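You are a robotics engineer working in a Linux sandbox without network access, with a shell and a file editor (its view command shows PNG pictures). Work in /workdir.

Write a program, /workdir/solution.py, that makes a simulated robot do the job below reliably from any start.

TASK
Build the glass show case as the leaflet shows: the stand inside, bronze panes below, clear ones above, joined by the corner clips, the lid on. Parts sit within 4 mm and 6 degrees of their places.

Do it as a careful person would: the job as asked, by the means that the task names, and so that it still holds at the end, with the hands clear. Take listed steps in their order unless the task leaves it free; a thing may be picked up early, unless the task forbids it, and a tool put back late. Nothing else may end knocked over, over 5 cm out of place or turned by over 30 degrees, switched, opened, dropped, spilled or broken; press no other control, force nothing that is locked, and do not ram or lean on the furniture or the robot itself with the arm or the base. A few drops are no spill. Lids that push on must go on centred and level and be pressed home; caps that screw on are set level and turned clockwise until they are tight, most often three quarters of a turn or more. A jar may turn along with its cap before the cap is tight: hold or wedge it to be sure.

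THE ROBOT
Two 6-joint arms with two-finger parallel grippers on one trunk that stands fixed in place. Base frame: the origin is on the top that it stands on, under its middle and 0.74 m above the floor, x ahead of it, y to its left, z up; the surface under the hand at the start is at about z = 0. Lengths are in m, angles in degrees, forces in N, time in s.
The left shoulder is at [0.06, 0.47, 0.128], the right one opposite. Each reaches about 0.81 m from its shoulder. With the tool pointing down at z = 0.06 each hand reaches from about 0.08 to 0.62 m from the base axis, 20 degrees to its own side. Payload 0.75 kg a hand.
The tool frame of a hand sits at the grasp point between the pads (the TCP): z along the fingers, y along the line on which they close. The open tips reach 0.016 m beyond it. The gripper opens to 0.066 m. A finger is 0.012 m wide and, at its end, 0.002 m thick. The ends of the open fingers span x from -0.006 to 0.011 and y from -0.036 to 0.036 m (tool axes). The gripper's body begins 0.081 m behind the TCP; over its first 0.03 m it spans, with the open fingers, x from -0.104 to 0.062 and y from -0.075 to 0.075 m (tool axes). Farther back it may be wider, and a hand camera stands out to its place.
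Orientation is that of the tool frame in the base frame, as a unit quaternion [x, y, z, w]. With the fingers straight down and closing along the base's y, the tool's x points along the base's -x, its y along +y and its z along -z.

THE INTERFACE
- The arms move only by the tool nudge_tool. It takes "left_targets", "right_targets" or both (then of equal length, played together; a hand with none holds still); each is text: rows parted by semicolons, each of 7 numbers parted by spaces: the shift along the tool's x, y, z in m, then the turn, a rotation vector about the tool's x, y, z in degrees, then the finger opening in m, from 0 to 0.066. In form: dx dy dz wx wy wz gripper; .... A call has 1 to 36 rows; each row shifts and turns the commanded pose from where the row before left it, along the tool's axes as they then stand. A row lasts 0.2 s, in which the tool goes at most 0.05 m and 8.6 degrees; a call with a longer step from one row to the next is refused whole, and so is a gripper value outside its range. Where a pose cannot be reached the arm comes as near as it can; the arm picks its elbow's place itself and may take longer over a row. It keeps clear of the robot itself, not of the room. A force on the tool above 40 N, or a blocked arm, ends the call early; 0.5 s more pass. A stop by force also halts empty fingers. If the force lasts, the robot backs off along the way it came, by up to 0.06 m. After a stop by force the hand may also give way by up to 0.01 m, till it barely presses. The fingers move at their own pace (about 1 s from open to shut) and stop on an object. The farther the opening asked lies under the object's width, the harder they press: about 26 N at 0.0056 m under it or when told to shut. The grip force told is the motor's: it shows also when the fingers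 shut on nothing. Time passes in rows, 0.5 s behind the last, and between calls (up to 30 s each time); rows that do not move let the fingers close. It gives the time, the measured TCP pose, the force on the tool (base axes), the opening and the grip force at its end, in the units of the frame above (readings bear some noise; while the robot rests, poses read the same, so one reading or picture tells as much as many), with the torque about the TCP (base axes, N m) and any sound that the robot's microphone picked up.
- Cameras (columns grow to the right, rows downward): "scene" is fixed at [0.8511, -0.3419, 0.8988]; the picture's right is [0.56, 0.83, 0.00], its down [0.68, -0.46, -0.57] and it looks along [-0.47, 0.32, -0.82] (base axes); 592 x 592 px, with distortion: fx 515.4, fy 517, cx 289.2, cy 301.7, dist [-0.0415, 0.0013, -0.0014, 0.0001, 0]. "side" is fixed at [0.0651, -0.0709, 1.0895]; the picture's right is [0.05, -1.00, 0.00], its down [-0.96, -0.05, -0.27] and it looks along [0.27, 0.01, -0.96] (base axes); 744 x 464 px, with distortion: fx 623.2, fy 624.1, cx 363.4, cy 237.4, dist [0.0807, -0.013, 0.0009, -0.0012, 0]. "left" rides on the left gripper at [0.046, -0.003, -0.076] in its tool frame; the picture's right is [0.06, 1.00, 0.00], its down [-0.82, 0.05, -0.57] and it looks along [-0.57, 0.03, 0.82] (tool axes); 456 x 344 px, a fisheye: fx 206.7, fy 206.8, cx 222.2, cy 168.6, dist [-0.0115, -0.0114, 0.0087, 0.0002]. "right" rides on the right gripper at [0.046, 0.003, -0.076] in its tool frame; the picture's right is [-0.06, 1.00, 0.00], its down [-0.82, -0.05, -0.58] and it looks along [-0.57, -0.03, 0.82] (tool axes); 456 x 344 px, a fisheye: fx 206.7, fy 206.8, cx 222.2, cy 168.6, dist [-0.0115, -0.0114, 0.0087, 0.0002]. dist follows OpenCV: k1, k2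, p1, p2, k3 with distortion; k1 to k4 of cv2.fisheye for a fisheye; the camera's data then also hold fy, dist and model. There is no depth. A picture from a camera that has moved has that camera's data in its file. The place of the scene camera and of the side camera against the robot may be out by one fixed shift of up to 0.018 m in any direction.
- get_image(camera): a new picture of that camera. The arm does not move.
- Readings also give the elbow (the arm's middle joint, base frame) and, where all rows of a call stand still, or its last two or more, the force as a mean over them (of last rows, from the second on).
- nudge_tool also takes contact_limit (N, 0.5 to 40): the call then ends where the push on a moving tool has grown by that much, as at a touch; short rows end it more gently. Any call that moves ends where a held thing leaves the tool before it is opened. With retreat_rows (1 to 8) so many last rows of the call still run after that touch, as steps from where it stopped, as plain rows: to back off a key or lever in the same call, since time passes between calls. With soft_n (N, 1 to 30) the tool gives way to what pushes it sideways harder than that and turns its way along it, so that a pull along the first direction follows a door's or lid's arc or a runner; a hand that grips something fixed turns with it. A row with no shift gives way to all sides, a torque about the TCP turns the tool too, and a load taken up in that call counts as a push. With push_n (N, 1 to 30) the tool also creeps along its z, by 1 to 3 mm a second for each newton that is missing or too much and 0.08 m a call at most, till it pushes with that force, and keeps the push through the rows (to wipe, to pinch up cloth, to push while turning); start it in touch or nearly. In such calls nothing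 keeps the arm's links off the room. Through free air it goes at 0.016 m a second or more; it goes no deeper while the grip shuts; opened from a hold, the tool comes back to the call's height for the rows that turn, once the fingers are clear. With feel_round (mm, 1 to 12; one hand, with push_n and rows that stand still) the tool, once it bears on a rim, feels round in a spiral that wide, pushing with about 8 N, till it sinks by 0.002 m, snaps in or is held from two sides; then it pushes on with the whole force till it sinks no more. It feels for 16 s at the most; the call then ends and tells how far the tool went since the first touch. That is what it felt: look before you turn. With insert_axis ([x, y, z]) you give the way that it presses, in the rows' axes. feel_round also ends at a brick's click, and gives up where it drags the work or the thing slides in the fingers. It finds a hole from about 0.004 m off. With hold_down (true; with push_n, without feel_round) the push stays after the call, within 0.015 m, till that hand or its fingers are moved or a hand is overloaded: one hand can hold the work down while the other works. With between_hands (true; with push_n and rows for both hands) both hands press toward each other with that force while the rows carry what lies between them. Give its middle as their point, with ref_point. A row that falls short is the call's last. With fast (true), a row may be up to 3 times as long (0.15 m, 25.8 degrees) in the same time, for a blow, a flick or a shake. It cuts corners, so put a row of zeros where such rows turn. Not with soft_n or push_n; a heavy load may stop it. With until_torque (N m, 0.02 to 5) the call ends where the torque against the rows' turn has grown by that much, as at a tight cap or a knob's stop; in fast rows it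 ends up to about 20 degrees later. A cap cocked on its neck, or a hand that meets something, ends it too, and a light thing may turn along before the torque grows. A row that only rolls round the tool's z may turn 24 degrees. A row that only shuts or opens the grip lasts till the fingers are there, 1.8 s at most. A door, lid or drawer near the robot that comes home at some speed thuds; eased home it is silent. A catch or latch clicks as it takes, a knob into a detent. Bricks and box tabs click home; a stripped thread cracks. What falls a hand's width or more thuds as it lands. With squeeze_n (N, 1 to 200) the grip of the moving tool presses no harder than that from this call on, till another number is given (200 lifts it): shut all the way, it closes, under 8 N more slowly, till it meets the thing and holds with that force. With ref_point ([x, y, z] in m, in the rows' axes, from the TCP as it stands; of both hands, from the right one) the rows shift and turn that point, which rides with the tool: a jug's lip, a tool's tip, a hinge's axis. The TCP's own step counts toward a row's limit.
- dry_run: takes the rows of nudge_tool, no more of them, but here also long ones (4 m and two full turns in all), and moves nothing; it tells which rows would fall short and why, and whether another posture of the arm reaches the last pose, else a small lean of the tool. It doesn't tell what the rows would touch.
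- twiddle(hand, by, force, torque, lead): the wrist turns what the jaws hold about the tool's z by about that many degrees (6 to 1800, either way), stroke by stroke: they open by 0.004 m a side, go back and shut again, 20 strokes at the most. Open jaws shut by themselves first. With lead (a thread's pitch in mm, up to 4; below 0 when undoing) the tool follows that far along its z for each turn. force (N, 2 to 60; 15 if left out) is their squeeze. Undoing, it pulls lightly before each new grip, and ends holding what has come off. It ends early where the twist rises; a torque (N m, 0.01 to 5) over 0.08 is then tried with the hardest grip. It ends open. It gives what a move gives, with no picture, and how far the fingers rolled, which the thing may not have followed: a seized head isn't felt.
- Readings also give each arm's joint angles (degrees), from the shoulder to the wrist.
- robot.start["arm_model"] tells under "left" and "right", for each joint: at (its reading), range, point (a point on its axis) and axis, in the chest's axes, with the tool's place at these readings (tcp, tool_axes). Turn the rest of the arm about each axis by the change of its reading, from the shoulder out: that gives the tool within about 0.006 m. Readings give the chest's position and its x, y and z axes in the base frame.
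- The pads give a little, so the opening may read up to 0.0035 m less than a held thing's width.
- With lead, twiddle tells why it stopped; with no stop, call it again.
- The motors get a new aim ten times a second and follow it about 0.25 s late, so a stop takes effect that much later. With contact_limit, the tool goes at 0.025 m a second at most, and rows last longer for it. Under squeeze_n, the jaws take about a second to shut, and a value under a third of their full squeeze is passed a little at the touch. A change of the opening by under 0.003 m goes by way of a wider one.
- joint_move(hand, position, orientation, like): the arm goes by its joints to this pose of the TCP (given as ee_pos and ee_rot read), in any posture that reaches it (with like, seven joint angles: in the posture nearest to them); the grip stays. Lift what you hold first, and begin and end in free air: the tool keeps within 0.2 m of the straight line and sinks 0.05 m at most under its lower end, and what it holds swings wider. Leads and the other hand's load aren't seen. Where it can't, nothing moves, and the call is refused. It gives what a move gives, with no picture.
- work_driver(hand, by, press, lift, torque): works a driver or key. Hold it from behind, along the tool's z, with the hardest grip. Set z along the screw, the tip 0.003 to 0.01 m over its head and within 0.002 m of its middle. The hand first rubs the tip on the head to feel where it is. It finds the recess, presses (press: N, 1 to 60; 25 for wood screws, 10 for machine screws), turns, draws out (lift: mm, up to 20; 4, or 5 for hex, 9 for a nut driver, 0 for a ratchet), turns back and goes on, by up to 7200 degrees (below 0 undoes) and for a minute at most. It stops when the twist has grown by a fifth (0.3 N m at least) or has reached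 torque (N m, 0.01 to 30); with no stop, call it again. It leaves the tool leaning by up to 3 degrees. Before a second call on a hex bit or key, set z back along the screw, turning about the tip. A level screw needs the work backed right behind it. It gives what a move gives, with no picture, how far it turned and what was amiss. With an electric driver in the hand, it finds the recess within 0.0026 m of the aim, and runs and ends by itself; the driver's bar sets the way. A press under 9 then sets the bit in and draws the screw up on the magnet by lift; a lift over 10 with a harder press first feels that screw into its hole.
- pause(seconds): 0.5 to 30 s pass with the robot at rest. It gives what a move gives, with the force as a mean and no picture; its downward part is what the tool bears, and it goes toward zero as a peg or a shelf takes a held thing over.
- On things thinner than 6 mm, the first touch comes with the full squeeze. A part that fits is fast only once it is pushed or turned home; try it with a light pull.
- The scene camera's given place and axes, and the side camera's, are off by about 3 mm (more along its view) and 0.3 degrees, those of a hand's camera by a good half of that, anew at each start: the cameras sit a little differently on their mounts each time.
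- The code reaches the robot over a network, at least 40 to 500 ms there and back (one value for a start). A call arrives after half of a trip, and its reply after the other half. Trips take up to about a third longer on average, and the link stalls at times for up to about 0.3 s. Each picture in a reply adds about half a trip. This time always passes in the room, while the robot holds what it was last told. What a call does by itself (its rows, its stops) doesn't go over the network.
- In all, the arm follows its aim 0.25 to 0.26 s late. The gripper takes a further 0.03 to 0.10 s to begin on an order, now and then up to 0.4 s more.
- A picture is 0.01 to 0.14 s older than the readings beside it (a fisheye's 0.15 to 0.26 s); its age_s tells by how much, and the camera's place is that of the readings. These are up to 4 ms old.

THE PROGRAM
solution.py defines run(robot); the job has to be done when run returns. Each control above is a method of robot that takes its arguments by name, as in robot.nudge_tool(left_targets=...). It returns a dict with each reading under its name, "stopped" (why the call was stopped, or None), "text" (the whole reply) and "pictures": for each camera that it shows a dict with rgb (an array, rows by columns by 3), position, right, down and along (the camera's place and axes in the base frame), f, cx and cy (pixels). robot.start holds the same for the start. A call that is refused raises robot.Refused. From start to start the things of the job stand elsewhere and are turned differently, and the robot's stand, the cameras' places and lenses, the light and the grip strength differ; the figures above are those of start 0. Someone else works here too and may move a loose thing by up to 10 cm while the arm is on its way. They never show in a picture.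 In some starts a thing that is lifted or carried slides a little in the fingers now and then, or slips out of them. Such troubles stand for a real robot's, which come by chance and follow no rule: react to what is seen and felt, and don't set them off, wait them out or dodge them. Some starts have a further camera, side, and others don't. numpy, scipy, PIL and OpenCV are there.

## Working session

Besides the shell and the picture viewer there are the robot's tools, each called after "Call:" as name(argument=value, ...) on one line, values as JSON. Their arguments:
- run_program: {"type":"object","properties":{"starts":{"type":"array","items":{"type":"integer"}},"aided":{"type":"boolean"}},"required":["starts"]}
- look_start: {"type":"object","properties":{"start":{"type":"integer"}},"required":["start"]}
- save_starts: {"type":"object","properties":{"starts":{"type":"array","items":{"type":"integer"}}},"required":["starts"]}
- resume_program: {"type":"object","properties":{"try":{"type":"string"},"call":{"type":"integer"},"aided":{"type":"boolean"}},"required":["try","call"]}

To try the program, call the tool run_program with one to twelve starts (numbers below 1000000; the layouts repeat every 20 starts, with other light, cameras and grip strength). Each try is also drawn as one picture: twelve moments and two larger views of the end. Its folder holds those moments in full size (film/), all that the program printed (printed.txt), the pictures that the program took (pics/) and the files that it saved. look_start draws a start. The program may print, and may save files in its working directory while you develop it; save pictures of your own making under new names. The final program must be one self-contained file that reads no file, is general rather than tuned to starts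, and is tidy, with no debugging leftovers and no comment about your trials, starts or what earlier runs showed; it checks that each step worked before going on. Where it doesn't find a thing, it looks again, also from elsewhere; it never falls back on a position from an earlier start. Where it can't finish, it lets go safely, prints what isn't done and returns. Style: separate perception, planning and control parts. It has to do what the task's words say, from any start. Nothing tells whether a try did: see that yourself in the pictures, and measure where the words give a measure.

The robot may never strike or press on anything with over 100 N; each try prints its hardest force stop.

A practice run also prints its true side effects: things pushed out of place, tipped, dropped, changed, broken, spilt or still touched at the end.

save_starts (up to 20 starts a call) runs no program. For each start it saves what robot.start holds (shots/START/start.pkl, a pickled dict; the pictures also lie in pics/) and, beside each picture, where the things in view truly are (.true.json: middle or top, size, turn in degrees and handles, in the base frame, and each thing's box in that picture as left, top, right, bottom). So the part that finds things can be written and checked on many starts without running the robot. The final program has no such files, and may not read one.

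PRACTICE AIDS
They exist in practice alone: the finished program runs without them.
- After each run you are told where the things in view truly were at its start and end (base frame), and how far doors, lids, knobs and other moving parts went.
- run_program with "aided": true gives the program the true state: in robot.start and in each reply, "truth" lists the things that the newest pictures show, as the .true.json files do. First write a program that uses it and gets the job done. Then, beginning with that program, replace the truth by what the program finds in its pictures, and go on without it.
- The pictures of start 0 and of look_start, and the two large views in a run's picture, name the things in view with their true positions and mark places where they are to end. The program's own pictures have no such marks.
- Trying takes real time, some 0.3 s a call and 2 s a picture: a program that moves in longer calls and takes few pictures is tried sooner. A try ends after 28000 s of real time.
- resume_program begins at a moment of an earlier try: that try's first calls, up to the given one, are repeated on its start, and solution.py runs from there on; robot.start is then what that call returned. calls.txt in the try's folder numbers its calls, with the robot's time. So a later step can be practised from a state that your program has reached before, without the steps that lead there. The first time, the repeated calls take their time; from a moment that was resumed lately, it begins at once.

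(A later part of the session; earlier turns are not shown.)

Call:
run_program(starts=[324,325,328,321,327,331,333,334,335,336,337,338], aided=true)

```text
start 324: the program ran to its end; ended at 1016 s after 467 calls; force stops 0; side effects: none; picture: runs/019_start324/film.png
truly, at the start (base frame, m): display stand middle [0.443, 0.265, 0.049], turned 168.0 degrees; case lid middle [0.29, -0.473, 0.036], turned -127.0 degrees; bronze pane middle [0.26, 0.125, 0.07], turned -90.0 degrees; clear pane middle [0.26, -0.225, 0.07], turned -90.0 degrees; corner clip middle [0.318, 0.4, 0.016], turned -166.0 degrees; bronze pane middle [0.302, 0.125, 0.07], turned -90.0 degrees; clear pane middle [0.302, -0.225, 0.07], turned -90.0 degrees; corner clip middle [0.229, 0.248, 0.031], turned -92.0 degrees; bronze pane middle [0.344, 0.125, 0.07], turned -90.0 degrees; clear pane middle [0.344, -0.225, 0.07], turned -90.0 degrees; corner clip middle [0.335, 0.339, 0.031], turned 29.0 degrees; bronze pane middle [0.386, 0.125, 0.07], turned -90.0 degrees; clear pane middle [0.386, -0.225, 0.07], turned -90.0 degrees; corner clip middle [0.34, 0.235, 0.031], turned -44.0 degrees; case plinth middle [0.255, -0.05, 0.029], turned -90.0 degrees; show case job board middle [0.285, -0.05, 0.016], turned -90.0 degrees
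truly, at the end (base frame, m): display stand middle [0.255, -0.05, 0.061], turned -178.0 degrees; case lid middle [0.255, -0.05, 0.26], turned 90.0 degrees; bronze pane middle [0.255, -0.112, 0.082], turned 180.0 degrees; clear pane middle [0.255, 0.011, 0.193], turned 180.0 degrees; corner clip middle [0.202, -0.104, 0.137], turned 180.0 degrees; bronze pane middle [0.194, -0.05, 0.082], turned -90.0 degrees; clear pane middle [0.194, -0.049, 0.193], turned 90.0 degrees; corner clip middle [0.307, -0.104, 0.137], turned -90.0 degrees; bronze pane middle [0.316, -0.05, 0.082], turned 90.0 degrees; clear pane middle [0.254, -0.112, 0.193], turned -180.0 degrees; corner clip middle [0.203, 0.003, 0.137], turned 90.0 degrees; bronze pane middle [0.255, 0.011, 0.082], turned 180.0 degrees; clear pane middle [0.316, -0.049, 0.193], turned -90.0 degrees; corner clip middle [0.308, 0.002, 0.137], turned 0.0 degrees; show case leaflet middle [0.561, -0.398, 0.133], turned -90.0 degrees; case plinth middle [0.255, -0.05, 0.029], turned -90.0 degrees
The show case is built.
calls 467 real 2275 in calls 1697

start 325: the program ran to its end; ended at 919 s after 434 calls; force stops 0; side effects: case high0 is still touched; picture: runs/019_start325/film.png
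truly, at the start (base frame, m): display stand middle [0.463, 0.333, 0.049], turned 15.0 degrees; case lid middle [0.327, -0.413, 0.037], turned 145.0 degrees; bronze pane middle [0.31, 0.125, 0.07], turned -90.0 degrees; clear pane middle [0.31, -0.225, 0.07], turned -90.0 degrees; corner clip middle [0.242, 0.296, 0.031], turned -112.0 degrees; bronze pane middle [0.352, 0.125, 0.07], turned -90.0 degrees; clear pane middle [0.352, -0.225, 0.07], turned -90.0 degrees; corner clip middle [0.223, 0.229, 0.031], turned -81.0 degrees; bronze pane middle [0.394, 0.125, 0.07], turned -90.0 degrees; clear pane middle [0.394, -0.225, 0.07], turned -90.0 degrees; corner clip middle [0.33, 0.372, 0.031], turned -167.0 degrees; bronze pane middle [0.436, 0.125, 0.07], turned -90.0 degrees; clear pane middle [0.436, -0.225, 0.07], turned -90.0 degrees; corner clip middle [0.376, 0.265, 0.031], turned 75.0 degrees; case plinth middle [0.305, -0.05, 0.029], turned -90.0 degrees; show case job board middle [0.335, -0.05, 0.016], turned -90.0 degrees
truly, at the end (base frame, m): display stand middle [0.305, -0.05, 0.061], turned -31.0 degrees; case lid middle [0.327, -0.413, 0.037], turned 145.0 degrees; bronze pane middle [0.305, -0.111, 0.082], turned 180.0 degrees; clear pane middle [0.321, -0.452, 0.171], turned -17.0 degrees; corner clip middle [0.357, 0.002, 0.138], turned 0.0 degrees; bronze pane middle [0.366, -0.05, 0.082], turned -90.0 degrees; clear pane middle [0.352, -0.225, 0.07], turned -90.0 degrees; corner clip middle [0.253, 0.002, 0.138], turned 90.0 degrees; bronze pane middle [0.305, 0.011, 0.082], turned 180.0 degrees; clear pane middle [0.394, -0.225, 0.07], turned -90.0 degrees; corner clip middle [0.253, -0.102, 0.138], turned 180.0 degrees; bronze pane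 middle [0.244, -0.05, 0.082], turned -90.0 degrees; clear pane middle [0.436, -0.225, 0.07], turned -90.0 degrees; corner clip middle [0.357, -0.102, 0.138], turned -90.0 degrees; show case leaflet middle [0.61, -0.38, 0.133], turned -90.0 degrees; case plinth middle [0.305, -0.05, 0.029], turned -90.0 degrees
Setback: the clear pane would not go in.
Setback: there is no free way for the right arm.
Setback: there is no free way for the right arm.
Setback: there is no free way for the right arm.
Setback: there is no free way for the right arm.
Setback: there is no free way for the right arm.
Setback: there is no free way for the right arm.
Setback: there is no free way for the right arm.
Setback: there is no free way for the right arm.
Setback: there is no free way for the right arm.
Setback: there is no free way for the right arm.
Setback: there is no free way for the right arm.
Setback: there is no free way for the right arm.
Setback: there is no free way for the right arm.
Setback: there is no free way for the right arm.
Setback: there is no free way for the right arm.
Setback: there is no way to move the clear pane.
Setback: there is no free way for the right arm.
Setback: there is no way to move the clear pane.
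Setback: there is no free way for the right arm.
Setback: there is no way to move the clear pane.
Setback: there is no free way for the right arm.
Setback: there is no way to move the clear pane.
Setback: there is no free way for the right arm.
Giving up: too many steps have failed.
Not built in: 4 x clear pane, 1 x lid.
calls 434 real 2832 in calls 1627

start 328: the program ran to its end; ended at 1786 s after 606 calls; force stops 0; side effects: none; picture: runs/019_start328/film.png
truly, at the start (base frame, m): display stand middle [0.445, 0.239, 0.049], turned -21.0 degrees; case lid middle [0.342, -0.467, 0.037], turned -144.0 degrees; bronze pane middle [0.26, 0.125, 0.07], turned -90.0 degrees; clear pane middle [0.26, -0.225, 0.07], turned -90.0 degrees; corner clip middle [0.223, 0.323, 0.031], turned 51.0 degrees; bronze pane middle [0.302, 0.125, 0.07], turned -90.0 degrees; clear pane middle [0.302, -0.225, 0.07], turned -90.0 degrees; corner clip middle [0.266, 0.254, 0.031], turned 100.0 degrees; bronze pane middle [0.344, 0.125, 0.07], turned -90.0 degrees; clear pane middle [0.344, -0.225, 0.07], turned -90.0 degrees; corner clip middle [0.294, 0.412, 0.008], turned -169.0 degrees; bronze pane middle [0.386, 0.125, 0.07], turned -90.0 degrees; clear pane middle [0.386, -0.225, 0.07], turned -90.0 degrees; corner clip middle [0.345, 0.29, 0.031], turned -28.0 degrees; case plinth middle [0.255, -0.05, 0.029], turned -90.0 degrees; show case job board middle [0.285, -0.05, 0.016], turned -90.0 degrees
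truly, at the end (base frame, m): display stand middle [0.256, -0.05, 0.061], turned 24.0 degrees; case lid middle [0.342, -0.467, 0.037], turned -144.0 degrees; bronze pane middle [0.255, -0.111, 0.082], turned -180.0 degrees; clear pane middle [0.26, -0.225, 0.07], turned -90.0 degrees; corner clip middle [0.307, -0.102, 0.138], turned -90.0 degrees; bronze pane middle [0.316, -0.051, 0.082], turned -90.0 degrees; clear pane middle [0.302, -0.225, 0.07], turned -90.0 degrees; corner clip middle [0.203, 0.002, 0.138], turned 90.0 degrees; bronze pane middle [0.255, 0.011, 0.082], turned 0.0 degrees; clear pane middle [0.344, -0.225, 0.07], turned -90.0 degrees; corner clip middle [0.334, 0.062, 0.023], turned 91.0 degrees; bronze pane middle [0.194, -0.051, 0.082], turned -90.0 degrees; clear pane middle [0.386, -0.225, 0.07], turned -90.0 degrees; corner clip middle [0.203, -0.103, 0.138], turned -180.0 degrees; show case leaflet middle [0.56, -0.38, 0.133], turned -90.0 degrees; case plinth middle [0.255, -0.05, 0.029], turned -90.0 degrees
Setback: the left arm: stopped in row 6 (left hand): the held thing left the tool; the commanded pose is now the measured one.
Setback: there is no way to move the clip.
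Setback: there is no way to move the clip.
Setback: there is no way to move the clip.
Setback: there is no way to move the clip.
Setback: there is no way to move the clip.
Setback: there is no way to move the clip.
Setback: there is no way to move the clip.
Setback: there is no way to move the clip.
Setback: there is no way to move the clip.
Setback: there is no way to move the clip.
Setback: there is no way to move the clip.
Setback: there is no way to move the clip.
Setback: the clip is not where it was.
Setback: the clip is not where it was.
Setback: there is no way to move the clip.
Setback: there is no way to move the clip.
Setback: the clip is not where it was.
Setback: the clip is not where it was.
Setback: there is no way to move the clip.
Setback: there is no way to move the clip.
Setback: the fingers missed the clip.
Setback: there is no way to move the clip.
Setback: there is no way to move the clip.
Giving up: too many steps have failed.
Not built in: 1 x clip, 4 x clear pane, 1 x lid.
calls 606 real 3216 in calls 2159

start 321: the program ran to its end; ended at 1060 s after 455 calls; force stops 0; side effects: none; picture: runs/019_start321/film.png
truly, at the start (base frame, m): display stand middle [0.382, 0.41, 0.019], turned -172.0 degrees; case lid middle [0.307, -0.423, 0.037], turned -4.0 degrees; bronze pane middle [0.26, 0.125, 0.07], turned -90.0 degrees; clear pane middle [0.26, -0.225, 0.07], turned -90.0 degrees; corner clip middle [0.182, 0.337, 0.031], turned 101.0 degrees; bronze pane middle [0.302, 0.125, 0.07], turned -90.0 degrees; clear pane middle [0.302, -0.225, 0.07], turned -90.0 degrees; corner clip middle [0.229, 0.251, 0.031], turned -44.0 degrees; bronze pane middle [0.344, 0.125, 0.07], turned -90.0 degrees; clear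 pane middle [0.344, -0.225, 0.07], turned -90.0 degrees; corner clip middle [0.339, 0.407, 0.014], turned 151.0 degrees; bronze pane middle [0.386, 0.125, 0.07], turned -90.0 degrees; clear pane middle [0.386, -0.225, 0.07], turned -90.0 degrees; corner clip middle [0.335, 0.245, 0.031], turned -180.0 degrees; case plinth middle [0.255, -0.05, 0.029], turned -90.0 degrees; show case job board middle [0.285, -0.05, 0.016], turned -90.0 degrees
truly, at the end (base frame, m): display stand middle [0.255, -0.049, 0.061], turned 106.0 degrees; case lid middle [0.307, -0.423, 0.037], turned -4.0 degrees; bronze pane middle [0.254, -0.11, 0.082], turned -180.0 degrees; clear pane middle [0.26, -0.225, 0.07], turned -90.0 degrees; corner clip middle [0.202, 0.003, 0.138], turned 90.0 degrees; bronze pane middle [0.316, -0.049, 0.082], turned -90.0 degrees; clear pane middle [0.302, -0.225, 0.07], turned -90.0 degrees; corner clip middle [0.202, -0.102, 0.138], turned 180.0 degrees; bronze pane middle [0.255, 0.012, 0.082], turned -180.0 degrees; clear pane middle [0.344, -0.225, 0.07], turned -90.0 degrees; corner clip middle [0.287, -0.012, 0.057], turned -162.0 degrees; bronze pane middle [0.194, -0.05, 0.082], turned -90.0 degrees; clear pane middle [0.386, -0.225, 0.07], turned -90.0 degrees; corner clip middle [0.307, -0.101, 0.138], turned -89.0 degrees; show case leaflet middle [0.56, -0.38, 0.133], turned -90.0 degrees; case plinth middle [0.255, -0.049, 0.029], turned -90.0 degrees
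Setback: the clip is not where it was.
Setback: the clip does not sit.
Setback: the fingers missed the clip.
Giving up: a clip cannot be found.
Not built in: 1 x clip, 4 x clear pane, 1 x lid.
calls 455 real 2229 in calls 1503

start 327: the program ran to its end; ended at 1262 s after 534 calls; force stops 0; side effects: none; picture: runs/019_start327/film.png
truly, at the start (base frame, m): display stand middle [0.432, 0.163, 0.049], turned -61.0 degrees; case lid middle [0.313, -0.44, 0.037], turned 106.0 degrees; bronze pane middle [0.26, 0.125, 0.07], turned -90.0 degrees; clear pane middle [0.26, -0.225, 0.07], turned -90.0 degrees; corner clip middle [0.248, 0.304, 0.031], turned 15.0 degrees; bronze pane middle [0.302, 0.125, 0.07], turned -90.0 degrees; clear pane middle [0.302, -0.225, 0.07], turned -90.0 degrees; corner clip middle [0.213, 0.172, 0.031], turned 0.0 degrees; bronze pane middle [0.344, 0.125, 0.07], turned -90.0 degrees; clear pane middle [0.344, -0.225, 0.07], turned -90.0 degrees; corner clip middle [0.348, 0.287, 0.031], turned 3.0 degrees; bronze pane middle [0.386, 0.125, 0.07], turned -90.0 degrees; clear pane middle [0.386, -0.225, 0.07], turned -90.0 degrees; corner clip middle [0.335, 0.245, 0.031], turned -180.0 degrees; show case leaflet middle [0.568, -0.354, 0.133], turned -90.0 degrees; case plinth middle [0.255, -0.05, 0.029], turned -90.0 degrees
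truly, at the end (base frame, m): display stand middle [0.255, -0.05, 0.061], turned 73.0 degrees; case lid middle [0.256, -0.05, 0.26], turned -89.0 degrees; bronze pane middle [0.255, -0.112, 0.082], turned 180.0 degrees; clear pane middle [0.256, 0.012, 0.193], turned -180.0 degrees; corner clip middle [0.309, -0.103, 0.137], turned -90.0 degrees; bronze pane middle [0.194, -0.05, 0.082], turned -90.0 degrees; clear pane middle [0.317, -0.048, 0.193], turned -90.0 degrees; corner clip middle [0.308, 0.004, 0.137], turned 0.0 degrees; bronze pane middle [0.317, -0.05, 0.082], turned 90.0 degrees; clear pane middle [0.257, -0.111, 0.193], turned -180.0 degrees; corner clip middle [0.203, 0.003, 0.137], turned 90.0 degrees; bronze pane middle [0.255, 0.011, 0.082], turned 0.0 degrees; clear pane middle [0.195, -0.051, 0.193], turned -90.0 degrees; corner clip middle [0.203, -0.103, 0.137], turned 180.0 degrees; show case leaflet middle [0.568, -0.354, 0.133], turned -90.0 degrees; case plinth middle [0.255, -0.051, 0.029], turned -90.0 degrees
The show case is built.
calls 534 real 2705 in calls 2078

start 331: the program ran to its end; ended at 1138 s after 508 calls; force stops 0; side effects: none; picture: runs/019_start331/film.png
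truly, at the start (base frame, m): display stand middle [0.443, 0.247, 0.049], turned -142.0 degrees; case lid middle [0.313, -0.445, 0.037], turned 103.0 degrees; bronze pane middle [0.26, 0.125, 0.07], turned -90.0 degrees; clear pane middle [0.26, -0.225, 0.07], turned -90.0 degrees; corner clip middle [0.195, 0.307, 0.031], turned 129.0 degrees; bronze pane middle [0.302, 0.125, 0.07], turned -90.0 degrees; clear pane middle [0.302, -0.225, 0.07], turned -90.0 degrees; corner clip middle [0.206, 0.191, 0.031], turned -12.0 degrees; bronze pane middle [0.344, 0.125, 0.07], turned -90.0 degrees; clear pane middle [0.344, -0.225, 0.07], turned -90.0 degrees; corner clip middle [0.297, 0.304, 0.031], turned 93.0 degrees; bronze pane middle [0.386, 0.125, 0.07], turned -90.0 degrees; clear pane middle [0.386, -0.225, 0.07], turned -90.0 degrees; corner clip middle [0.317, 0.228, 0.031], turned -113.0 degrees; case plinth middle [0.255, -0.05, 0.029], turned -90.0 degrees; show case job board middle [0.285, -0.05, 0.016], turned -90.0 degrees
truly, at the end (base frame, m): display stand middle [0.255, -0.05, 0.061], turned -101.0 degrees; case lid middle [0.255, -0.049, 0.26], turned 90.0 degrees; bronze pane middle [0.255, -0.111, 0.082], turned 180.0 degrees; clear pane middle [0.255, 0.012, 0.193], turned -180.0 degrees; corner clip middle [0.202, -0.103, 0.137], turned 180.0 degrees; bronze pane middle [0.316, -0.05, 0.082], turned -90.0 degrees; clear pane middle [0.316, -0.049, 0.193], turned -90.0 degrees; corner clip middle [0.308, -0.102, 0.137], turned -90.0 degrees; bronze pane middle [0.255, 0.011, 0.082], turned 180.0 degrees; clear pane middle [0.256, -0.111, 0.193], turned -180.0 degrees; corner clip middle [0.202, 0.003, 0.137], turned 90.0 degrees; bronze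 pane middle [0.194, -0.049, 0.082], turned -90.0 degrees; clear pane middle [0.194, -0.051, 0.193], turned 90.0 degrees; corner clip middle [0.308, 0.003, 0.137], turned 0.0 degrees; show case leaflet middle [0.56, -0.38, 0.133], turned -90.0 degrees; case plinth middle [0.255, -0.05, 0.029], turned -90.0 degrees
Setback: the left arm: stopped in row 11 (left hand): the held thing left the tool; the commanded pose is now the measured one.
Setback: the bronze pane slipped out of the left hand.
The show case is built.
calls 508 real 2433 in calls 1846

start 333: the program ran to its end; ended at 1049 s after 488 calls; force stops 0; side effects: none; picture: runs/019_start333/film.png
truly, at the start (base frame, m): display stand middle [0.387, 0.245, 0.049], turned -174.0 degrees; case lid middle [0.299, -0.396, 0.037], turned -170.0 degrees; bronze pane middle [0.26, 0.125, 0.07], turned -90.0 degrees; clear pane middle [0.26, -0.225, 0.07], turned -90.0 degrees; corner clip middle [0.197, 0.36, 0.031], turned -75.0 degrees; bronze pane middle [0.302, 0.125, 0.07], turned -90.0 degrees; clear pane middle [0.302, -0.225, 0.07], turned -90.0 degrees; corner clip middle [0.226, 0.309, 0.031], turned -135.0 degrees; bronze pane middle [0.344, 0.125, 0.07], turned -90.0 degrees; clear pane middle [0.344, -0.225, 0.07], turned -90.0 degrees; corner clip middle [0.289, 0.402, 0.016], turned -77.0 degrees; bronze pane middle [0.386, 0.125, 0.07], turned -90.0 degrees; clear pane middle [0.386, -0.225, 0.07], turned -90.0 degrees; corner clip middle [0.356, 0.343, 0.031], turned -90.0 degrees; case plinth middle [0.255, -0.05, 0.029], turned -90.0 degrees; show case job board middle [0.285, -0.05, 0.016], turned -90.0 degrees
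truly, at the end (base frame, m): display stand middle [0.255, -0.049, 0.061], turned -128.0 degrees; case lid middle [0.257, -0.051, 0.26], turned 0.0 degrees; bronze pane middle [0.256, -0.111, 0.082], turned -180.0 degrees; clear pane middle [0.255, 0.012, 0.193], turned -180.0 degrees; corner clip middle [0.202, -0.102, 0.137], turned 180.0 degrees; bronze pane middle [0.194, -0.05, 0.082], turned -90.0 degrees; clear pane middle [0.317, -0.049, 0.193], turned -90.0 degrees; corner clip middle [0.203, 0.005, 0.137], turned 90.0 degrees; bronze pane middle [0.316, -0.049, 0.082], turned 90.0 degrees; clear pane middle [0.255, -0.111, 0.193], turned 0.0 degrees; corner clip middle [0.308, -0.102, 0.137], turned -90.0 degrees; bronze pane middle [0.255, 0.012, 0.082], turned 0.0 degrees; clear pane middle [0.194, -0.048, 0.193], turned 90.0 degrees; corner clip middle [0.308, 0.005, 0.137], turned 0.0 degrees; show case leaflet middle [0.568, -0.363, 0.133], turned -90.0 degrees; case plinth middle [0.255, -0.05, 0.029], turned -90.0 degrees
Setback: the left arm: out of reach.
The show case is built.
calls 488 real 2498 in calls 1808

start 334: the program ran to its end; ended at 1171 s after 593 calls; force stops 0; side effects: none; picture: runs/019_start334/film.png
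truly, at the start (base frame, m): display stand middle [0.465, 0.348, 0.049], turned -154.0 degrees; case lid middle [0.347, -0.443, 0.037], turned 176.0 degrees; bronze pane middle [0.31, 0.125, 0.07], turned -90.0 degrees; clear pane middle [0.31, -0.225, 0.07], turned -90.0 degrees; corner clip middle [0.355, 0.322, 0.031], turned 176.0 degrees; bronze pane middle [0.352, 0.125, 0.07], turned -90.0 degrees; clear pane middle [0.352, -0.225, 0.07], turned -90.0 degrees; corner clip middle [0.293, 0.271, 0.031], turned -34.0 degrees; bronze pane middle [0.394, 0.125, 0.07], turned -90.0 degrees; clear pane middle [0.394, -0.225, 0.07], turned -90.0 degrees; corner clip middle [0.396, 0.372, 0.031], turned -137.0 degrees; bronze pane middle [0.436, 0.125, 0.07], turned -90.0 degrees; clear pane middle [0.436, -0.225, 0.07], turned -90.0 degrees; corner clip middle [0.408, 0.243, 0.031], turned 157.0 degrees; case plinth middle [0.305, -0.05, 0.029], turned -90.0 degrees; show case job board middle [0.335, -0.05, 0.016], turned -90.0 degrees
truly, at the end (base frame, m): display stand middle [0.305, -0.05, 0.061], turned 176.0 degrees; case lid middle [0.304, -0.051, 0.26], turned 179.0 degrees; bronze pane middle [0.305, -0.111, 0.082], turned -180.0 degrees; clear pane middle [0.304, 0.012, 0.193], turned -180.0 degrees; corner clip middle [0.357, 0.004, 0.137], turned 0.0 degrees; bronze pane middle [0.366, -0.05, 0.082], turned -90.0 degrees; clear pane middle [0.366, -0.05, 0.193], turned -90.0 degrees; corner clip middle [0.252, -0.103, 0.137], turned -180.0 degrees; bronze pane middle [0.305, 0.012, 0.082], turned -180.0 degrees; clear pane middle [0.306, -0.112, 0.193], turned -180.0 degrees; corner clip middle [0.358, -0.103, 0.137], turned -90.0 degrees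; bronze pane middle [0.244, -0.05, 0.082], turned -90.0 degrees; clear pane middle [0.244, -0.05, 0.193], turned -90.0 degrees; corner clip middle [0.252, 0.004, 0.137], turned 90.0 degrees; show case leaflet middle [0.61, -0.38, 0.133], turned -90.0 degrees; case plinth middle [0.305, -0.05, 0.029], turned -90.0 degrees
The show case is built.
calls 593 real 2680 in calls 2054

start 335: the program ran to its end; ended at 1132 s after 449 calls; force stops 0; side effects: none; picture: runs/019_start335/film.png
truly, at the start (base frame, m): display stand middle [0.449, 0.269, 0.049], turned -121.0 degrees; case lid middle [0.318, -0.461, 0.037], turned 8.0 degrees; bronze pane middle [0.26, 0.125, 0.07], turned -90.0 degrees; clear pane middle [0.26, -0.225, 0.07], turned -90.0 degrees; corner clip middle [0.206, 0.347, 0.031], turned 112.0 degrees; bronze pane middle [0.302, 0.125, 0.07], turned -90.0 degrees; clear pane middle [0.302, -0.225, 0.07], turned -90.0 degrees; corner clip middle [0.266, 0.269, 0.031], turned 36.0 degrees; bronze pane middle [0.344, 0.125, 0.07], turned -90.0 degrees; clear pane middle [0.344, -0.225, 0.07], turned -90.0 degrees; corner clip middle [0.362, 0.295, 0.031], turned 13.0 degrees; bronze pane middle [0.386, 0.125, 0.07], turned -90.0 degrees; clear pane middle [0.386, -0.225, 0.07], turned -90.0 degrees; corner clip middle [0.346, 0.234, 0.031], turned 17.0 degrees; case plinth middle [0.255, -0.05, 0.029], turned -90.0 degrees; show case job board middle [0.285, -0.05, 0.016], turned -90.0 degrees
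truly, at the end (base frame, m): display stand middle [0.255, -0.05, 0.061], turned 165.0 degrees; case lid middle [0.256, -0.049, 0.26], turned -180.0 degrees; bronze pane middle [0.255, -0.111, 0.082], turned -180.0 degrees; clear pane middle [0.256, 0.012, 0.193], turned -180.0 degrees; corner clip middle [0.202, -0.102, 0.137], turned -180.0 degrees; bronze pane middle [0.316, -0.049, 0.082], turned -90.0 degrees; clear pane middle [0.317, -0.048, 0.193], turned -90.0 degrees; corner clip middle [0.308, -0.102, 0.137], turned -90.0 degrees; bronze pane middle [0.255, 0.012, 0.082], turned 0.0 degrees; clear pane middle [0.256, -0.111, 0.193], turned -180.0 degrees; corner clip middle [0.202, 0.004, 0.137], turned 90.0 degrees; bronze pane middle [0.194, -0.05, 0.082], turned -90.0 degrees; clear pane middle [0.194, -0.05, 0.193], turned -90.0 degrees; corner clip middle [0.308, 0.004, 0.137], turned 0.0 degrees; show case leaflet middle [0.565, -0.388, 0.133], turned -91.0 degrees; case plinth middle [0.255, -0.05, 0.029], turned -90.0 degrees
The show case is built.
calls 449 real 2355 in calls 1779

start 336: the program ran to its end; ended at 1090 s after 541 calls; force stops 0; side effects: none; picture: runs/019_start336/film.png
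truly, at the start (base frame, m): display stand middle [0.436, 0.296, 0.049], turned -22.0 degrees; case lid middle [0.367, -0.446, 0.037], turned -91.0 degrees; bronze pane middle [0.26, 0.125, 0.07], turned -90.0 degrees; clear pane middle [0.26, -0.225, 0.07], turned -90.0 degrees; corner clip middle [0.231, 0.335, 0.031], turned 116.0 degrees; bronze pane middle [0.302, 0.125, 0.07], turned -90.0 degrees; clear pane middle [0.302, -0.225, 0.07], turned -90.0 degrees; corner clip middle [0.221, 0.228, 0.031], turned 106.0 degrees; bronze pane middle [0.344, 0.125, 0.07], turned -90.0 degrees; clear pane middle [0.344, -0.225, 0.07], turned -90.0 degrees; corner clip middle [0.327, 0.349, 0.031], turned 77.0 degrees; bronze pane middle [0.386, 0.125, 0.07], turned -90.0 degrees; clear pane middle [0.386, -0.225, 0.07], turned -90.0 degrees; corner clip middle [0.365, 0.225, 0.031], turned 116.0 degrees; case plinth middle [0.255, -0.05, 0.029], turned -90.0 degrees; show case job board middle [0.285, -0.05, 0.016], turned -90.0 degrees
truly, at the end (base frame, m): display stand middle [0.255, -0.049, 0.061], turned -38.0 degrees; case lid middle [0.254, -0.049, 0.26], turned -89.0 degrees; bronze pane middle [0.255, -0.111, 0.082], turned -180.0 degrees; clear pane middle [0.254, 0.013, 0.193], turned -180.0 degrees; corner clip middle [0.308, -0.102, 0.137], turned -90.0 degrees; bronze pane middle [0.316, -0.049, 0.082], turned -90.0 degrees; clear pane middle [0.316, -0.05, 0.193], turned -90.0 degrees; corner clip middle [0.202, 0.004, 0.137], turned 90.0 degrees; bronze pane middle [0.255, 0.012, 0.082], turned -180.0 degrees; clear pane middle [0.193, -0.049, 0.193], turned 90.0 degrees; corner clip middle [0.308, 0.005, 0.137], turned 0.0 degrees; bronze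 pane middle [0.194, -0.05, 0.082], turned -90.0 degrees; clear pane middle [0.255, -0.111, 0.193], turned 0.0 degrees; corner clip middle [0.202, -0.103, 0.137], turned -180.0 degrees; show case leaflet middle [0.562, -0.392, 0.133], turned -90.0 degrees; case plinth middle [0.255, -0.049, 0.029], turned -90.0 degrees
Setback: the bronze pane slipped out of the right hand.
The show case is built.
calls 541 real 2534 in calls 1884

start 337: the program ran to its end; ended at 1122 s after 419 calls; force stops 0; side effects: none; picture: runs/019_start337/film.png
truly, at the start (base frame, m): display stand middle [0.428, 0.26, 0.049], turned -84.0 degrees; case lid middle [0.342, -0.484, 0.035], turned -116.0 degrees; bronze pane middle [0.26, 0.125, 0.07], turned -90.0 degrees; clear pane middle [0.26, -0.225, 0.07], turned -90.0 degrees; corner clip middle [0.273, 0.356, 0.031], turned -56.0 degrees; bronze pane middle [0.302, 0.125, 0.07], turned -90.0 degrees; clear pane middle [0.302, -0.225, 0.07], turned -90.0 degrees; corner clip middle [0.277, 0.243, 0.031], turned -134.0 degrees; bronze pane middle [0.344, 0.125, 0.07], turned -90.0 degrees; clear pane middle [0.344, -0.225, 0.07], turned -90.0 degrees; corner clip middle [0.36, 0.402, 0.016], turned 51.0 degrees; bronze pane middle [0.386, 0.125, 0.07], turned -90.0 degrees; clear pane middle [0.386, -0.225, 0.07], turned -90.0 degrees; corner clip middle [0.335, 0.245, 0.031], turned 180.0 degrees; show case leaflet middle [0.56, -0.38, 0.133], turned -90.0 degrees; case plinth middle [0.255, -0.05, 0.029], turned -90.0 degrees
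truly, at the end (base frame, m): display stand middle [0.256, -0.05, 0.061], turned -9.0 degrees; case lid middle [0.256, -0.05, 0.26], turned 90.0 degrees; bronze pane middle [0.256, -0.111, 0.082], turned -180.0 degrees; clear pane middle [0.256, 0.012, 0.193], turned -180.0 degrees; corner clip middle [0.309, -0.103, 0.137], turned -90.0 degrees; bronze pane middle [0.317, -0.049, 0.082], turned -90.0 degrees; clear pane middle [0.317, -0.049, 0.193], turned -90.0 degrees; corner clip middle [0.203, 0.003, 0.137], turned 90.0 degrees; bronze pane middle [0.256, 0.012, 0.082], turned -180.0 degrees; clear pane middle [0.255, -0.111, 0.193], turned -180.0 degrees; corner clip middle [0.308, 0.003, 0.137], turned 0.0 degrees; bronze pane middle [0.195, -0.05, 0.082], turned -90.0 degrees; clear pane middle [0.194, -0.05, 0.193], turned -90.0 degrees; corner clip middle [0.203, -0.103, 0.137], turned -180.0 degrees; show case leaflet middle [0.56, -0.38, 0.133], turned -90.0 degrees; case plinth middle [0.256, -0.05, 0.029], turned -90.0 degrees
The show case is built.
calls 419 real 2294 in calls 1745

start 338: the program ran to its end; ended at 1070 s after 477 calls; force stops 0; side effects: none; picture: runs/019_start338/film.png
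truly, at the start (base frame, m): display stand middle [0.488, 0.284, 0.034], turned 33.0 degrees; case lid middle [0.357, -0.432, 0.037], turned -9.0 degrees; bronze pane middle [0.26, 0.125, 0.07], turned -90.0 degrees; clear pane middle [0.26, -0.225, 0.07], turned -90.0 degrees; corner clip middle [0.291, 0.329, 0.031], turned -70.0 degrees; bronze pane middle [0.302, 0.125, 0.07], turned -90.0 degrees; clear pane middle [0.302, -0.225, 0.07], turned -90.0 degrees; corner clip middle [0.245, 0.24, 0.031], turned -101.0 degrees; bronze pane middle [0.344, 0.125, 0.07], turned -90.0 degrees; clear pane middle [0.344, -0.225, 0.07], turned -90.0 degrees; corner clip middle [0.35, 0.272, 0.031], turned -75.0 degrees; bronze pane middle [0.386, 0.125, 0.07], turned -90.0 degrees; clear pane middle [0.386, -0.225, 0.07], turned -90.0 degrees; corner clip middle [0.357, 0.218, 0.031], turned -65.0 degrees; show case leaflet middle [0.563, -0.377, 0.133], turned -91.0 degrees; case plinth middle [0.255, -0.05, 0.029], turned -90.0 degrees
truly, at the end (base frame, m): display stand middle [0.255, -0.051, 0.061], turned -27.0 degrees; case lid middle [0.254, -0.05, 0.26], turned -180.0 degrees; bronze pane middle [0.255, -0.111, 0.082], turned -180.0 degrees; clear pane middle [0.254, 0.012, 0.193], turned -180.0 degrees; corner clip middle [0.202, 0.003, 0.137], turned 90.0 degrees; bronze pane middle [0.317, -0.05, 0.082], turned 90.0 degrees; clear pane middle [0.255, -0.111, 0.193], turned -180.0 degrees; corner clip middle [0.202, -0.103, 0.137], turned 180.0 degrees; bronze pane middle [0.194, -0.05, 0.082], turned -90.0 degrees; clear pane middle [0.193, -0.049, 0.193], turned 90.0 degrees; corner clip middle [0.309, -0.103, 0.137], turned -90.0 degrees; bronze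 pane middle [0.255, 0.011, 0.082], turned -180.0 degrees; clear pane middle [0.317, -0.049, 0.193], turned 90.0 degrees; corner clip middle [0.309, 0.003, 0.137], turned 0.0 degrees; show case leaflet middle [0.563, -0.377, 0.133], turned -91.0 degrees; case plinth middle [0.255, -0.05, 0.029], turned -90.0 degrees
The show case is built.
calls 477 real 2480 in calls 1890
```

```bash
cd /workdir; grep -v "moved\|judged\|meas " runs/019_start325/trace.txt | awk '/FETCH clear/{f=1} f' | head -120
```

```text
313 FETCH clear pane right from 5.0 -175.0 15.0 rest - lean 42 t 1556
319    hold 5.1 0.0 -3.7 0.1 2.6 -0.1
319 DELIVER right to 0.0 61.0 139.0 final cost 0.8 lean 42
319 insert
323    hold 4.2 0.5 -1.8 0.2 2.8 0.0
325   watcher at 3.3 120.2 116.0
327    hold 2.5 0.3 -1.6 0.1 5.0 0.2
327   survey keys -0.4 -1.3 33.1 | -0.4 -2.2 30.1 rot 0.4 1.6 -0.4 seat 0.1 0.2 -0.1 0.0 -0.0 0.0 w 4.3
331    lined -0.2 0.4 -0.4 | -0.2 0.7 -0.1 rot 1.7 -0.2 -0.0
333    hold 1.5 0.4 0.2 0.0 6.4 0.3
333   survey keys -0.5 -1.2 35.8 | -0.6 -1.5 31.4 rot 0.1 2.3 -0.2 seat 0.2 -0.3 0.1 0.0 0.0 0.0 w 4.3
336    lined 0.7 -0.0 -0.3 | 0.7 -0.1 0.0 rot 1.2 -0.2 -0.1
338    hold -0.5 0.3 2.4 -0.1 8.6 0.5
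338   survey keys -0.4 -1.1 28.5 | -0.4 -1.7 25.2 rot -0.1 1.7 -0.3 seat -0.1 0.4 0.1 0.0 -0.0 0.2 w 4.3
341    lined 0.5 -0.1 -0.2 | 0.6 0.0 0.2 rot 1.2 -0.2 -0.0
343    hold -1.0 0.2 3.3 -0.1 10.1 0.5
343   survey keys -1.1 -0.7 30.5 | -1.2 0.2 25.8 rot -0.1 2.4 0.5 seat 0.0 0.1 0.2 0.0 -0.0 -0.2 w 4.3
344    stroked, above aim by 11.6 at 4.4 61.9 164.1
345   FAILED
348    hold -1.0 0.1 5.5 -0.1 7.5 0.5
348   survey keys 1.5 -0.7 25.1 | 1.5 -1.7 28.4 rot 0.3 -1.7 -0.5 seat -0.6 1.0 0.0 -0.0 -0.1 -0.0 w 4.4
351    lined 0.7 0.4 -0.2 | 0.7 0.4 0.1 rot 1.1 -0.2 0.1
353    hold -0.1 0.3 8.4 -0.2 5.6 0.4
353   survey keys 1.3 -1.0 24.0 | 1.2 -1.2 28.3 rot -0.1 -2.3 -0.1 seat -0.3 0.7 0.2 0.0 -0.0 0.1 w 4.4
357    lined 0.3 0.2 -0.1 | 0.2 -0.1 0.6 rot 1.8 -0.4 -0.0
358    stroked, above aim by 13.3 at 5.6 63.7 165.7
359   FAILED
361   watcher at 99.3 102.6 76.2
363    hold -1.4 0.3 8.7 -0.2 1.7 0.3
363   survey keys -10.3 7.1 31.4 | -11.5 2.5 16.1 rot 0.3 8.1 -2.5 seat -0.0 -0.5 0.1 0.0 0.0 2.6 w 4.3
367    lined 0.4 0.7 -0.1 | 0.5 0.4 0.4 rot 1.0 -0.2 -0.2
369    hold -1.7 0.0 8.6 -0.2 1.1 0.4
369   survey keys -4.1 -1.7 27.9 | -4.5 3.1 18.7 rot -0.6 4.8 2.5 seat -0.5 -0.5 -0.2 0.0 -0.1 0.2 w 4.3
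373    lined -0.0 -0.6 -0.3 | 0.0 -0.2 0.1 rot 1.2 -0.2 0.1
375    hold -2.0 0.4 7.6 -0.2 0.7 0.3
375   survey keys -5.0 -1.2 38.6 | -5.3 -0.0 30.7 rot 0.4 4.2 0.6 seat 0.2 0.4 0.0 -0.0 -0.0 -0.5 w 4.3
378    lined -0.2 0.0 -0.3 | -0.2 0.7 -0.1 rot 1.1 -0.1 0.3
380    hold -2.6 0.6 6.2 -0.2 -0.7 0.3
380   survey keys -6.2 0.5 32.0 | -6.7 0.0 21.7 rot -0.2 5.4 -0.2 seat 0.2 0.5 0.1 0.0 -0.0 -0.5 w 4.3
381    stroked, above aim by 9.1 at -5.4 63.4 161.4
382   FAILED
385    hold -3.6 0.4 5.2 -0.2 -3.4 0.2
385   survey keys -5.1 -1.5 25.2 | -5.2 -1.0 27.6 rot 0.2 -1.3 0.3 seat 0.6 0.6 0.1 0.0 0.0 -0.9 w 4.3
388    lined 0.3 0.7 0.1 | 0.3 0.5 0.6 rot 1.3 -0.3 -0.0
390    hold -4.4 0.6 4.8 -0.2 -3.0 0.2
390   survey keys 3.3 -1.8 23.8 | 3.0 -3.6 31.6 rot -0.2 -4.1 -1.0 seat -0.3 0.4 0.0 0.0 -0.1 0.0 w 4.3
393    lined 0.7 0.2 -0.2 | 0.6 -0.1 0.4 rot 2.0 -0.3 -0.0
394    stroked, above aim by 11.9 at 8.0 59.2 164.2
395   FAILED
397   watcher at -54.9 140.6 51.1
399    hold -5.3 0.2 4.2 -0.3 -6.4 0.5
399   survey keys -9.5 -1.2 33.6 | -10.4 0.1 19.6 rot 0.0 7.4 0.7 seat -0.2 1.1 -0.1 0.0 -0.0 -0.8 w 4.3
402    lined 0.0 0.0 -0.2 | 0.0 0.2 0.2 rot 1.0 -0.2 0.0
404    hold -8.7 0.1 -1.3 -0.1 -12.5 0.5
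404   survey keys -18.7 -1.9 35.7 | -20.4 -0.3 16.4 rot -0.1 10.2 0.8 seat -0.2 1.8 -0.2 0.0 -0.0 -1.5 w 4.3
408    lined -0.2 0.2 -0.3 | -0.1 0.6 0.2 rot 1.5 -0.3 0.1
410    hold -9.7 0.3 -0.0 0.1 -14.7 0.5
410   survey keys -5.9 1.0 33.6 | -6.6 -1.3 21.7 rot -0.0 6.2 -1.2 seat -0.2 1.0 0.1 0.0 0.0 -0.4 w 4.3
414    lined -0.3 -0.1 -0.3 | -0.3 -0.1 -0.2 rot 0.8 -0.1 -0.1
416    hold -9.3 0.1 0.1 0.0 -15.2 0.2
416   survey keys -2.9 -0.9 26.6 | -3.3 -0.6 17.9 rot -0.7 4.6 0.2 seat -0.0 1.4 -0.4 0.0 -0.1 -0.4 w 4.3
417    stroked, above aim by 6.5 at -1.8 62.0 158.4
418   FAILED
421    hold -8.7 0.4 -1.3 -0.1 -21.8 0.8
421   survey keys -8.3 0.7 26.8 | -8.4 -0.3 21.3 rot 0.0 2.9 -0.5 seat -0.4 0.9 -0.5 0.0 -0.1 -0.3 w 4.3
424    lined 0.2 0.4 0.0 | 0.2 0.3 0.4 rot 1.0 -0.2 0.0
426    hold -7.7 0.3 -1.4 0.0 -22.0 0.9
426   survey keys 2.5 -1.6 22.7 | 2.2 -1.1 30.0 rot 0.0 -3.8 0.2 seat -0.2 1.6 -0.0 0.0 0.0 -0.5 w 4.3
429    lined -0.0 0.7 -0.3 | -0.0 0.7 -0.3 rot 0.7 -0.0 0.0
430    stroked, above aim by 5.5 at 3.6 63.6 157.8
431   FAILED
432 TROUBLE the clear pane would not go in
432 recover
432 DELIVER right to 5.0 -175.0 15.0 regrip cost 1.1 lean 64
432 insert
433 TROUBLE there is no free way for the right arm
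433 recover
433 pass_over
433 TROUBLE there is no free way for the right arm
433 recover
433 pass_over
433 TROUBLE there is no free way for the right arm
433 recover
433 pass_over
433 TROUBLE there is no free way for the right arm
433 recover
433 pass_over
433 TROUBLE there is no free way for the right arm
433 recover
433 pass_over
433 TROUBLE there is no free way for the right arm
433 recover
433 pass_over
433 TROUBLE there is no free way for the right arm
433 recover
433 pass_over
433 TROUBLE there is no free way for the right arm
433 recover
433 pass_over
433 TROUBLE there is no free way for the right arm
433 recover
433 pass_over
433 TROUBLE there is no free way for the right arm
433 recover
433 pass_over
433 TROUBLE there is no free way for the right arm
433 recover
433 pass_over
433 TROUBLE there is no free way for the right arm
433 recover
433 pass_over
433 TROUBLE there is no free way for the right arm
433 recover
433 pass_over
433 TROUBLE there is no free way for the right arm
433 recover
433 pass_over
433 TROUBLE there is no free way for the right arm
433 recover
433 TROUBLE there is no way to move the clear pane
```

```bash
cd /workdir; grep -v "moved\|judged\|meas " runs/019_start321/trace.txt | awk '/FETCH clip/{f=1} f' | head -150; cat dev/tr.py dev/pic.py dev/meas.py
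```

```text
181 FETCH clip left from -84.4 394.4 30.7 rest 0 lean 0 t 879
188    hold -0.2 -0.3 0.2 0.2 1.3 -0.2
188 DELIVER left to -61.0 61.0 138.0 final cost 0.2 lean 0
188 insert
190    hold 0.2 0.3 0.0 -0.7 1.2 -0.4
192   watcher at -53.9 -153.6 28.3
194    hold 0.8 0.6 -0.9 0.1 0.3 -0.1
194   survey keys -1.5 -0.6 16.6 | -1.5 -0.6 16.7 rot -0.8 1.4 -0.0 seat -0.3 0.4 -0.0 0.0 -0.0 -0.2 w 10.6
198    lined -0.5 0.6 0.1 | -0.4 0.5 -0.1 rot -0.7 -0.1 -0.5
200    hold 0.8 0.4 -0.6 0.0 0.4 -0.0
200   survey keys -1.3 -0.5 21.4 | -1.4 -0.7 21.4 rot 0.2 -0.3 0.5 seat -0.3 -0.1 -0.0 0.0 -0.0 -0.2 w 10.6
200    lined -0.5 -0.1 0.1 | -0.4 -0.2 -0.1 rot -0.6 -0.0 -0.5
201    stroked, above aim by -3.4 at -53.7 53.9 125.5
204    hold 0.8 0.3 -0.9 0.0 0.5 -0.1
204   survey keys 0.7 0.1 0.1 | 0.8 0.1 0.0 rot 0.0 -0.4 -0.2 seat -0.0 0.2 -0.0 0.0 -0.0 -0.1 w 10.6
204   ENTERED
204 true_up
204 let_go
208 CHECKED clip -0.3 -0.3 0.2 0.1 -0.7 -1.0
208 FETCH clip left from 81.3 469.7 15.4 rest 0 lean 15 t 974
211 TROUBLE the clip is not where it was
211 recover
212 search
214   unlocated left
220 FETCH clip left from -14.3 301.4 31.2 rest 0 lean 30 t 1041
227    hold -1.9 -0.1 0.4 0.5 0.0 0.7
227 DELIVER left to -61.0 -61.0 138.0 final cost 0.6 lean 30
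227 insert
230    hold -1.1 0.3 0.7 -1.6 -0.8 1.0
232   watcher at 10.8 -91.5 127.1
234    hold -0.8 -0.3 0.2 0.8 -1.0 -0.1
234   survey keys -4.7 -1.4 19.8 | -4.6 -1.3 20.6 rot -0.1 2.7 -0.2 seat -0.5 0.1 0.0 -0.0 -0.0 0.1 w 10.7
238    lined 0.1 0.2 -0.0 | 0.2 0.3 -0.2 rot -0.5 -0.1 -0.2
240    hold -0.4 -0.4 0.1 1.1 -1.7 0.2
240   survey keys -1.5 -1.1 20.2 | -1.4 -1.0 20.0 rot -0.7 0.1 -0.2 seat -0.4 0.2 0.0 -0.0 -0.0 0.1 w 10.7
240    lined 0.5 0.2 -0.1 | 0.4 0.1 -0.2 rot 0.2 -0.3 0.2
241    stroked, above aim by 3.2 at -54.6 -55.3 132.2
244    hold -0.7 -0.0 -0.1 -0.0 -0.7 0.8
244   survey keys 0.2 -0.7 0.6 | 0.2 -0.7 0.4 rot 0.5 -1.4 -0.1 seat -0.6 -0.4 -0.0 0.0 0.0 0.0 w 10.7
244   ENTERED
244 true_up
244 let_go
248 CHECKED clip -0.8 -0.0 0.5 -0.4 -1.0 -1.0
248 FETCH clip left from 70.7 286.2 31.4 rest 0 lean 30 t 1152
254    hold -1.0 0.1 0.9 -0.5 -0.7 -0.1
254 DELIVER left to 61.0 -61.0 138.0 final cost 0.7 lean 30
254 insert
256    hold -0.7 -0.0 0.3 0.3 0.3 -0.2
258   watcher at -98.0 -79.9 99.0
260    hold -0.5 -0.1 -0.9 -0.4 0.7 -0.3
260   survey keys -1.4 -0.5 17.0 | -1.3 -0.4 17.3 rot 0.9 0.1 -0.1 seat -0.7 0.2 -0.0 -0.0 0.0 0.0 w 10.5
263    lined 0.5 0.6 -0.3 | 0.4 0.7 -0.3 rot -0.2 -0.3 -0.2
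265    hold -0.4 0.1 -1.1 -0.3 0.6 -0.1
265   survey keys -1.4 -0.2 20.9 | -1.5 -0.2 20.9 rot -0.2 0.3 0.1 seat -0.6 0.2 -0.0 -0.0 0.0 0.0 w 10.5
267    lined 0.6 -0.3 0.3 | 0.5 -0.3 0.4 rot -0.3 -0.2 -0.2
268    stroked, above aim by 1.0 at 53.5 -53.7 129.9
271    hold -0.7 0.1 -1.1 -0.1 0.5 -0.1
271   survey keys -0.4 0.2 -0.1 | -0.4 0.2 -0.1 rot -0.2 0.4 0.1 seat -0.4 0.4 -0.0 0.0 -0.0 -0.0 w 10.5
271   ENTERED
271 true_up
271 let_go
275 CHECKED clip -0.6 0.1 -0.0 -0.5 0.5 -0.2
275 FETCH clip left from 21.9 466.7 21.3 rest 2 lean 36 t 1248
283    hold 1.2 0.2 -0.0 -0.6 -1.5 -0.2
283 DELIVER left to 61.0 61.0 138.0 final cost 2.3 lean 54
283 insert
286    hold 1.5 -0.1 -0.5 0.4 -2.7 1.1
288   watcher at -5.5 -107.9 157.3
290    hold 0.7 -0.4 0.2 1.2 -1.7 0.7
290   survey keys 3.0 2.6 -14.2 | 3.0 2.6 -13.9 rot 0.4 0.9 -0.1 seat 0.0 0.0 0.0 0.0 0.0 0.0 w 39.1
295    lined 1.4 2.2 -1.6 | 1.4 2.2 -1.8 rot -0.0 -0.6 0.1
297    hold -1.2 -0.2 -1.4 1.4 4.5 -0.8
297   survey keys 1.2 1.6 -14.7 | 1.4 1.8 -14.3 rot 4.8 -3.5 -0.8 seat 0.0 0.0 0.0 0.0 0.0 0.0 w 39.3
302    lined 1.1 1.8 -1.3 | 1.0 1.8 -1.7 rot -0.6 -0.8 0.2
304    hold -2.2 -0.1 -1.9 0.8 8.7 -0.9
304   survey keys 0.3 1.7 -15.1 | 0.4 1.8 -14.2 rot 4.6 -1.3 -0.4 seat 0.0 0.0 0.0 0.0 0.0 0.0 w 39.4
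309    lined 1.3 1.6 -1.5 | 1.2 1.5 -1.6 rot -0.1 -0.5 0.4
311    hold -1.8 0.2 0.1 -0.2 7.8 -0.2
311   survey keys 1.4 1.7 -2.0 | 1.4 1.7 -1.1 rot 0.9 2.5 -0.1 seat 0.0 0.0 0.0 0.0 0.0 0.0 w 27.4
312    stroked, above aim by 22.4 at 52.2 48.0 154.4
315    hold -1.9 0.3 1.6 -1.1 9.2 -0.2
315   survey keys 5.6 1.8 -0.5 | 5.9 2.1 -0.2 rot 0.5 0.7 -1.0 seat 0.0 0.0 0.0 0.0 0.0 0.0 w 27.4
315   ENTERED
315 true_up
318    hold -0.2 -0.8 1.4 -1.3 10.9 -0.9
318   survey keys 1.4 1.5 1.0 | 1.4 1.5 1.0 rot 0.5 -0.5 -0.1 seat 0.0 0.0 0.0 0.0 0.0 0.0 w 27.4
321    hold 1.7 -0.0 2.5 0.4 15.1 0.6
321   survey keys 3.9 1.4 3.0 | 3.1 0.6 3.2 rot 2.9 -2.0 2.9 seat 0.0 0.0 0.0 0.0 0.0 0.0 w 27.4
324    hold 7.5 -0.2 3.4 -0.3 16.0 0.5
324   survey keys -3.8 1.3 8.0 | -3.3 1.7 8.2 rot 1.5 -0.6 -1.5 seat 0.0 0.0 0.0 0.0 0.0 0.0 w 27.4
324 let_go
328 TROUBLE the clip does not sit
328 recover
328 FETCH clip left from 59.8 64.1 129.4 rest 0 lean 17 t 1509
336 TROUBLE the fingers missed the clip
336 recover
337 search
453 finish
453 recover
# usage: tr.py run:start name a b : truth of things with that name over calls a..b, when it changes
exec(open('dev/lib.py').read())
L=load(sys.argv[1]);pl=np.array([t for l in L for t in (l[2].get('truth') or []) if t['name']=='case plinth'][0]['centre'])*(1,1,0);seen=[]
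for i,l in enumerate(L):
    for t in l[2].get('truth') or []:
        k=(tuple(((np.array(t['centre'])-pl)/MM).round().astype(int).tolist()),t['yaw'],t['tilt'])
        if sys.argv[2] in t['name'] and k not in seen:
            seen.append(k)
            if int(sys.argv[3])<=i<=int(sys.argv[4]): print(i,*k,end=' ; ')
print()
# usage: pic.py run:start:call ... [s=scale] [c=cols] -> v/a.png (white-balanced pictures)
exec(open('dev/lib.py').read())
ims=[];opt=dict(a.split('=') for a in sys.argv[1:] if '=' in a);cache={}
for a in sys.argv[1:]:
    if '=' in a: continue
    r,s,cs=a.split(':');d='runs/%03d_start%s'%(int(r),s)
    if d not in cache: cache={d:load(d)}
    L=cache[d]
    for c in cs.split(','):
        c=int(c);cam=L[c][1]['camera'];v=View(L[c][2]['pictures'][cam],white_balance(L[0][2]['pictures'][cam]))
        im=show(v,None,float(opt.get('s',1.4)),float(opt.get('g',1)));cv2.putText(im,f'{s}:{c}',(4,16),0,.55,(255,255,0),1);ims.append(im)
save('v/a.png',ims,int(opt.get('c',2)))
# usage: meas.py run [idx ...]  : redo measure calls; compare with truth; draw those listed
exec(open('dev/lib.py').read())
run=sys.argv[1];want=[int(a) for a in sys.argv[2:] if a.isdigit()];L=load(run);ims=[]
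TR={'stand':'display stand','clip':'corner clip','lid':'case lid'}
CEN={'stand':(0,0,.034),'clip':(.009,.009,0),'lid':(0,0,.0215)}
pl=[t for l in L for t in (l[2].get('truth') or []) if t['name']=='case plinth']
for tag,i,b in snaps(run):
    if tag!='measure' or (want and i not in want): continue
    ROBOT=Replay(L,i);S,views,guesses,*rest=thaw(b)
    for v in views: refill(v,L)
    guesses={p:(g[0],np.diag(p.shape.slack) if p.shape is BRONZE and p.holder is None else g[1]) for p,g in guesses.items()}
    r=S.measure(views,guesses,*rest);o=[]
    for p,f in r.items():
        c=apply(f.pose,CEN.get(p.shape.name,(0,0,.0545)));s='%s %.2f/%d'%(p.shape.name,f.support,f.count)
        T=[t for v in views for t in (L[v.index][2].get('truth') or []) if t['name']==TR.get(p.shape.name,p.shape.name)]
        if T:
            t=min(T,key=lambda t:np.linalg.norm(np.array(t['centre'])-(*pl[0]['centre'][:2],0)-c))
            s+=' err %s tilt %.1f/%d'%(((c-t['centre']+(*pl[0]['centre'][:2],0))/MM).round(1),np.degrees(np.arccos(abs(f.pose[2,2]))),t['tilt'])
        o.append(s)
    print(i,' | '.join(o))
    if want:
        for v in views:
            if 'z' in sys.argv:
                u=v.project(list(r.values())[0].pose[None,:3,3])[0];u=np.clip(u,(75,57),(381,287));ims.append(show(v,FITS[-1],6,crop=(u[0]-75,u[1]-57,u[0]+75,u[1]+57)))
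            else: ims.append(show(v,FITS[-1],2))
if ims: save('v/a.png',ims,2)
```

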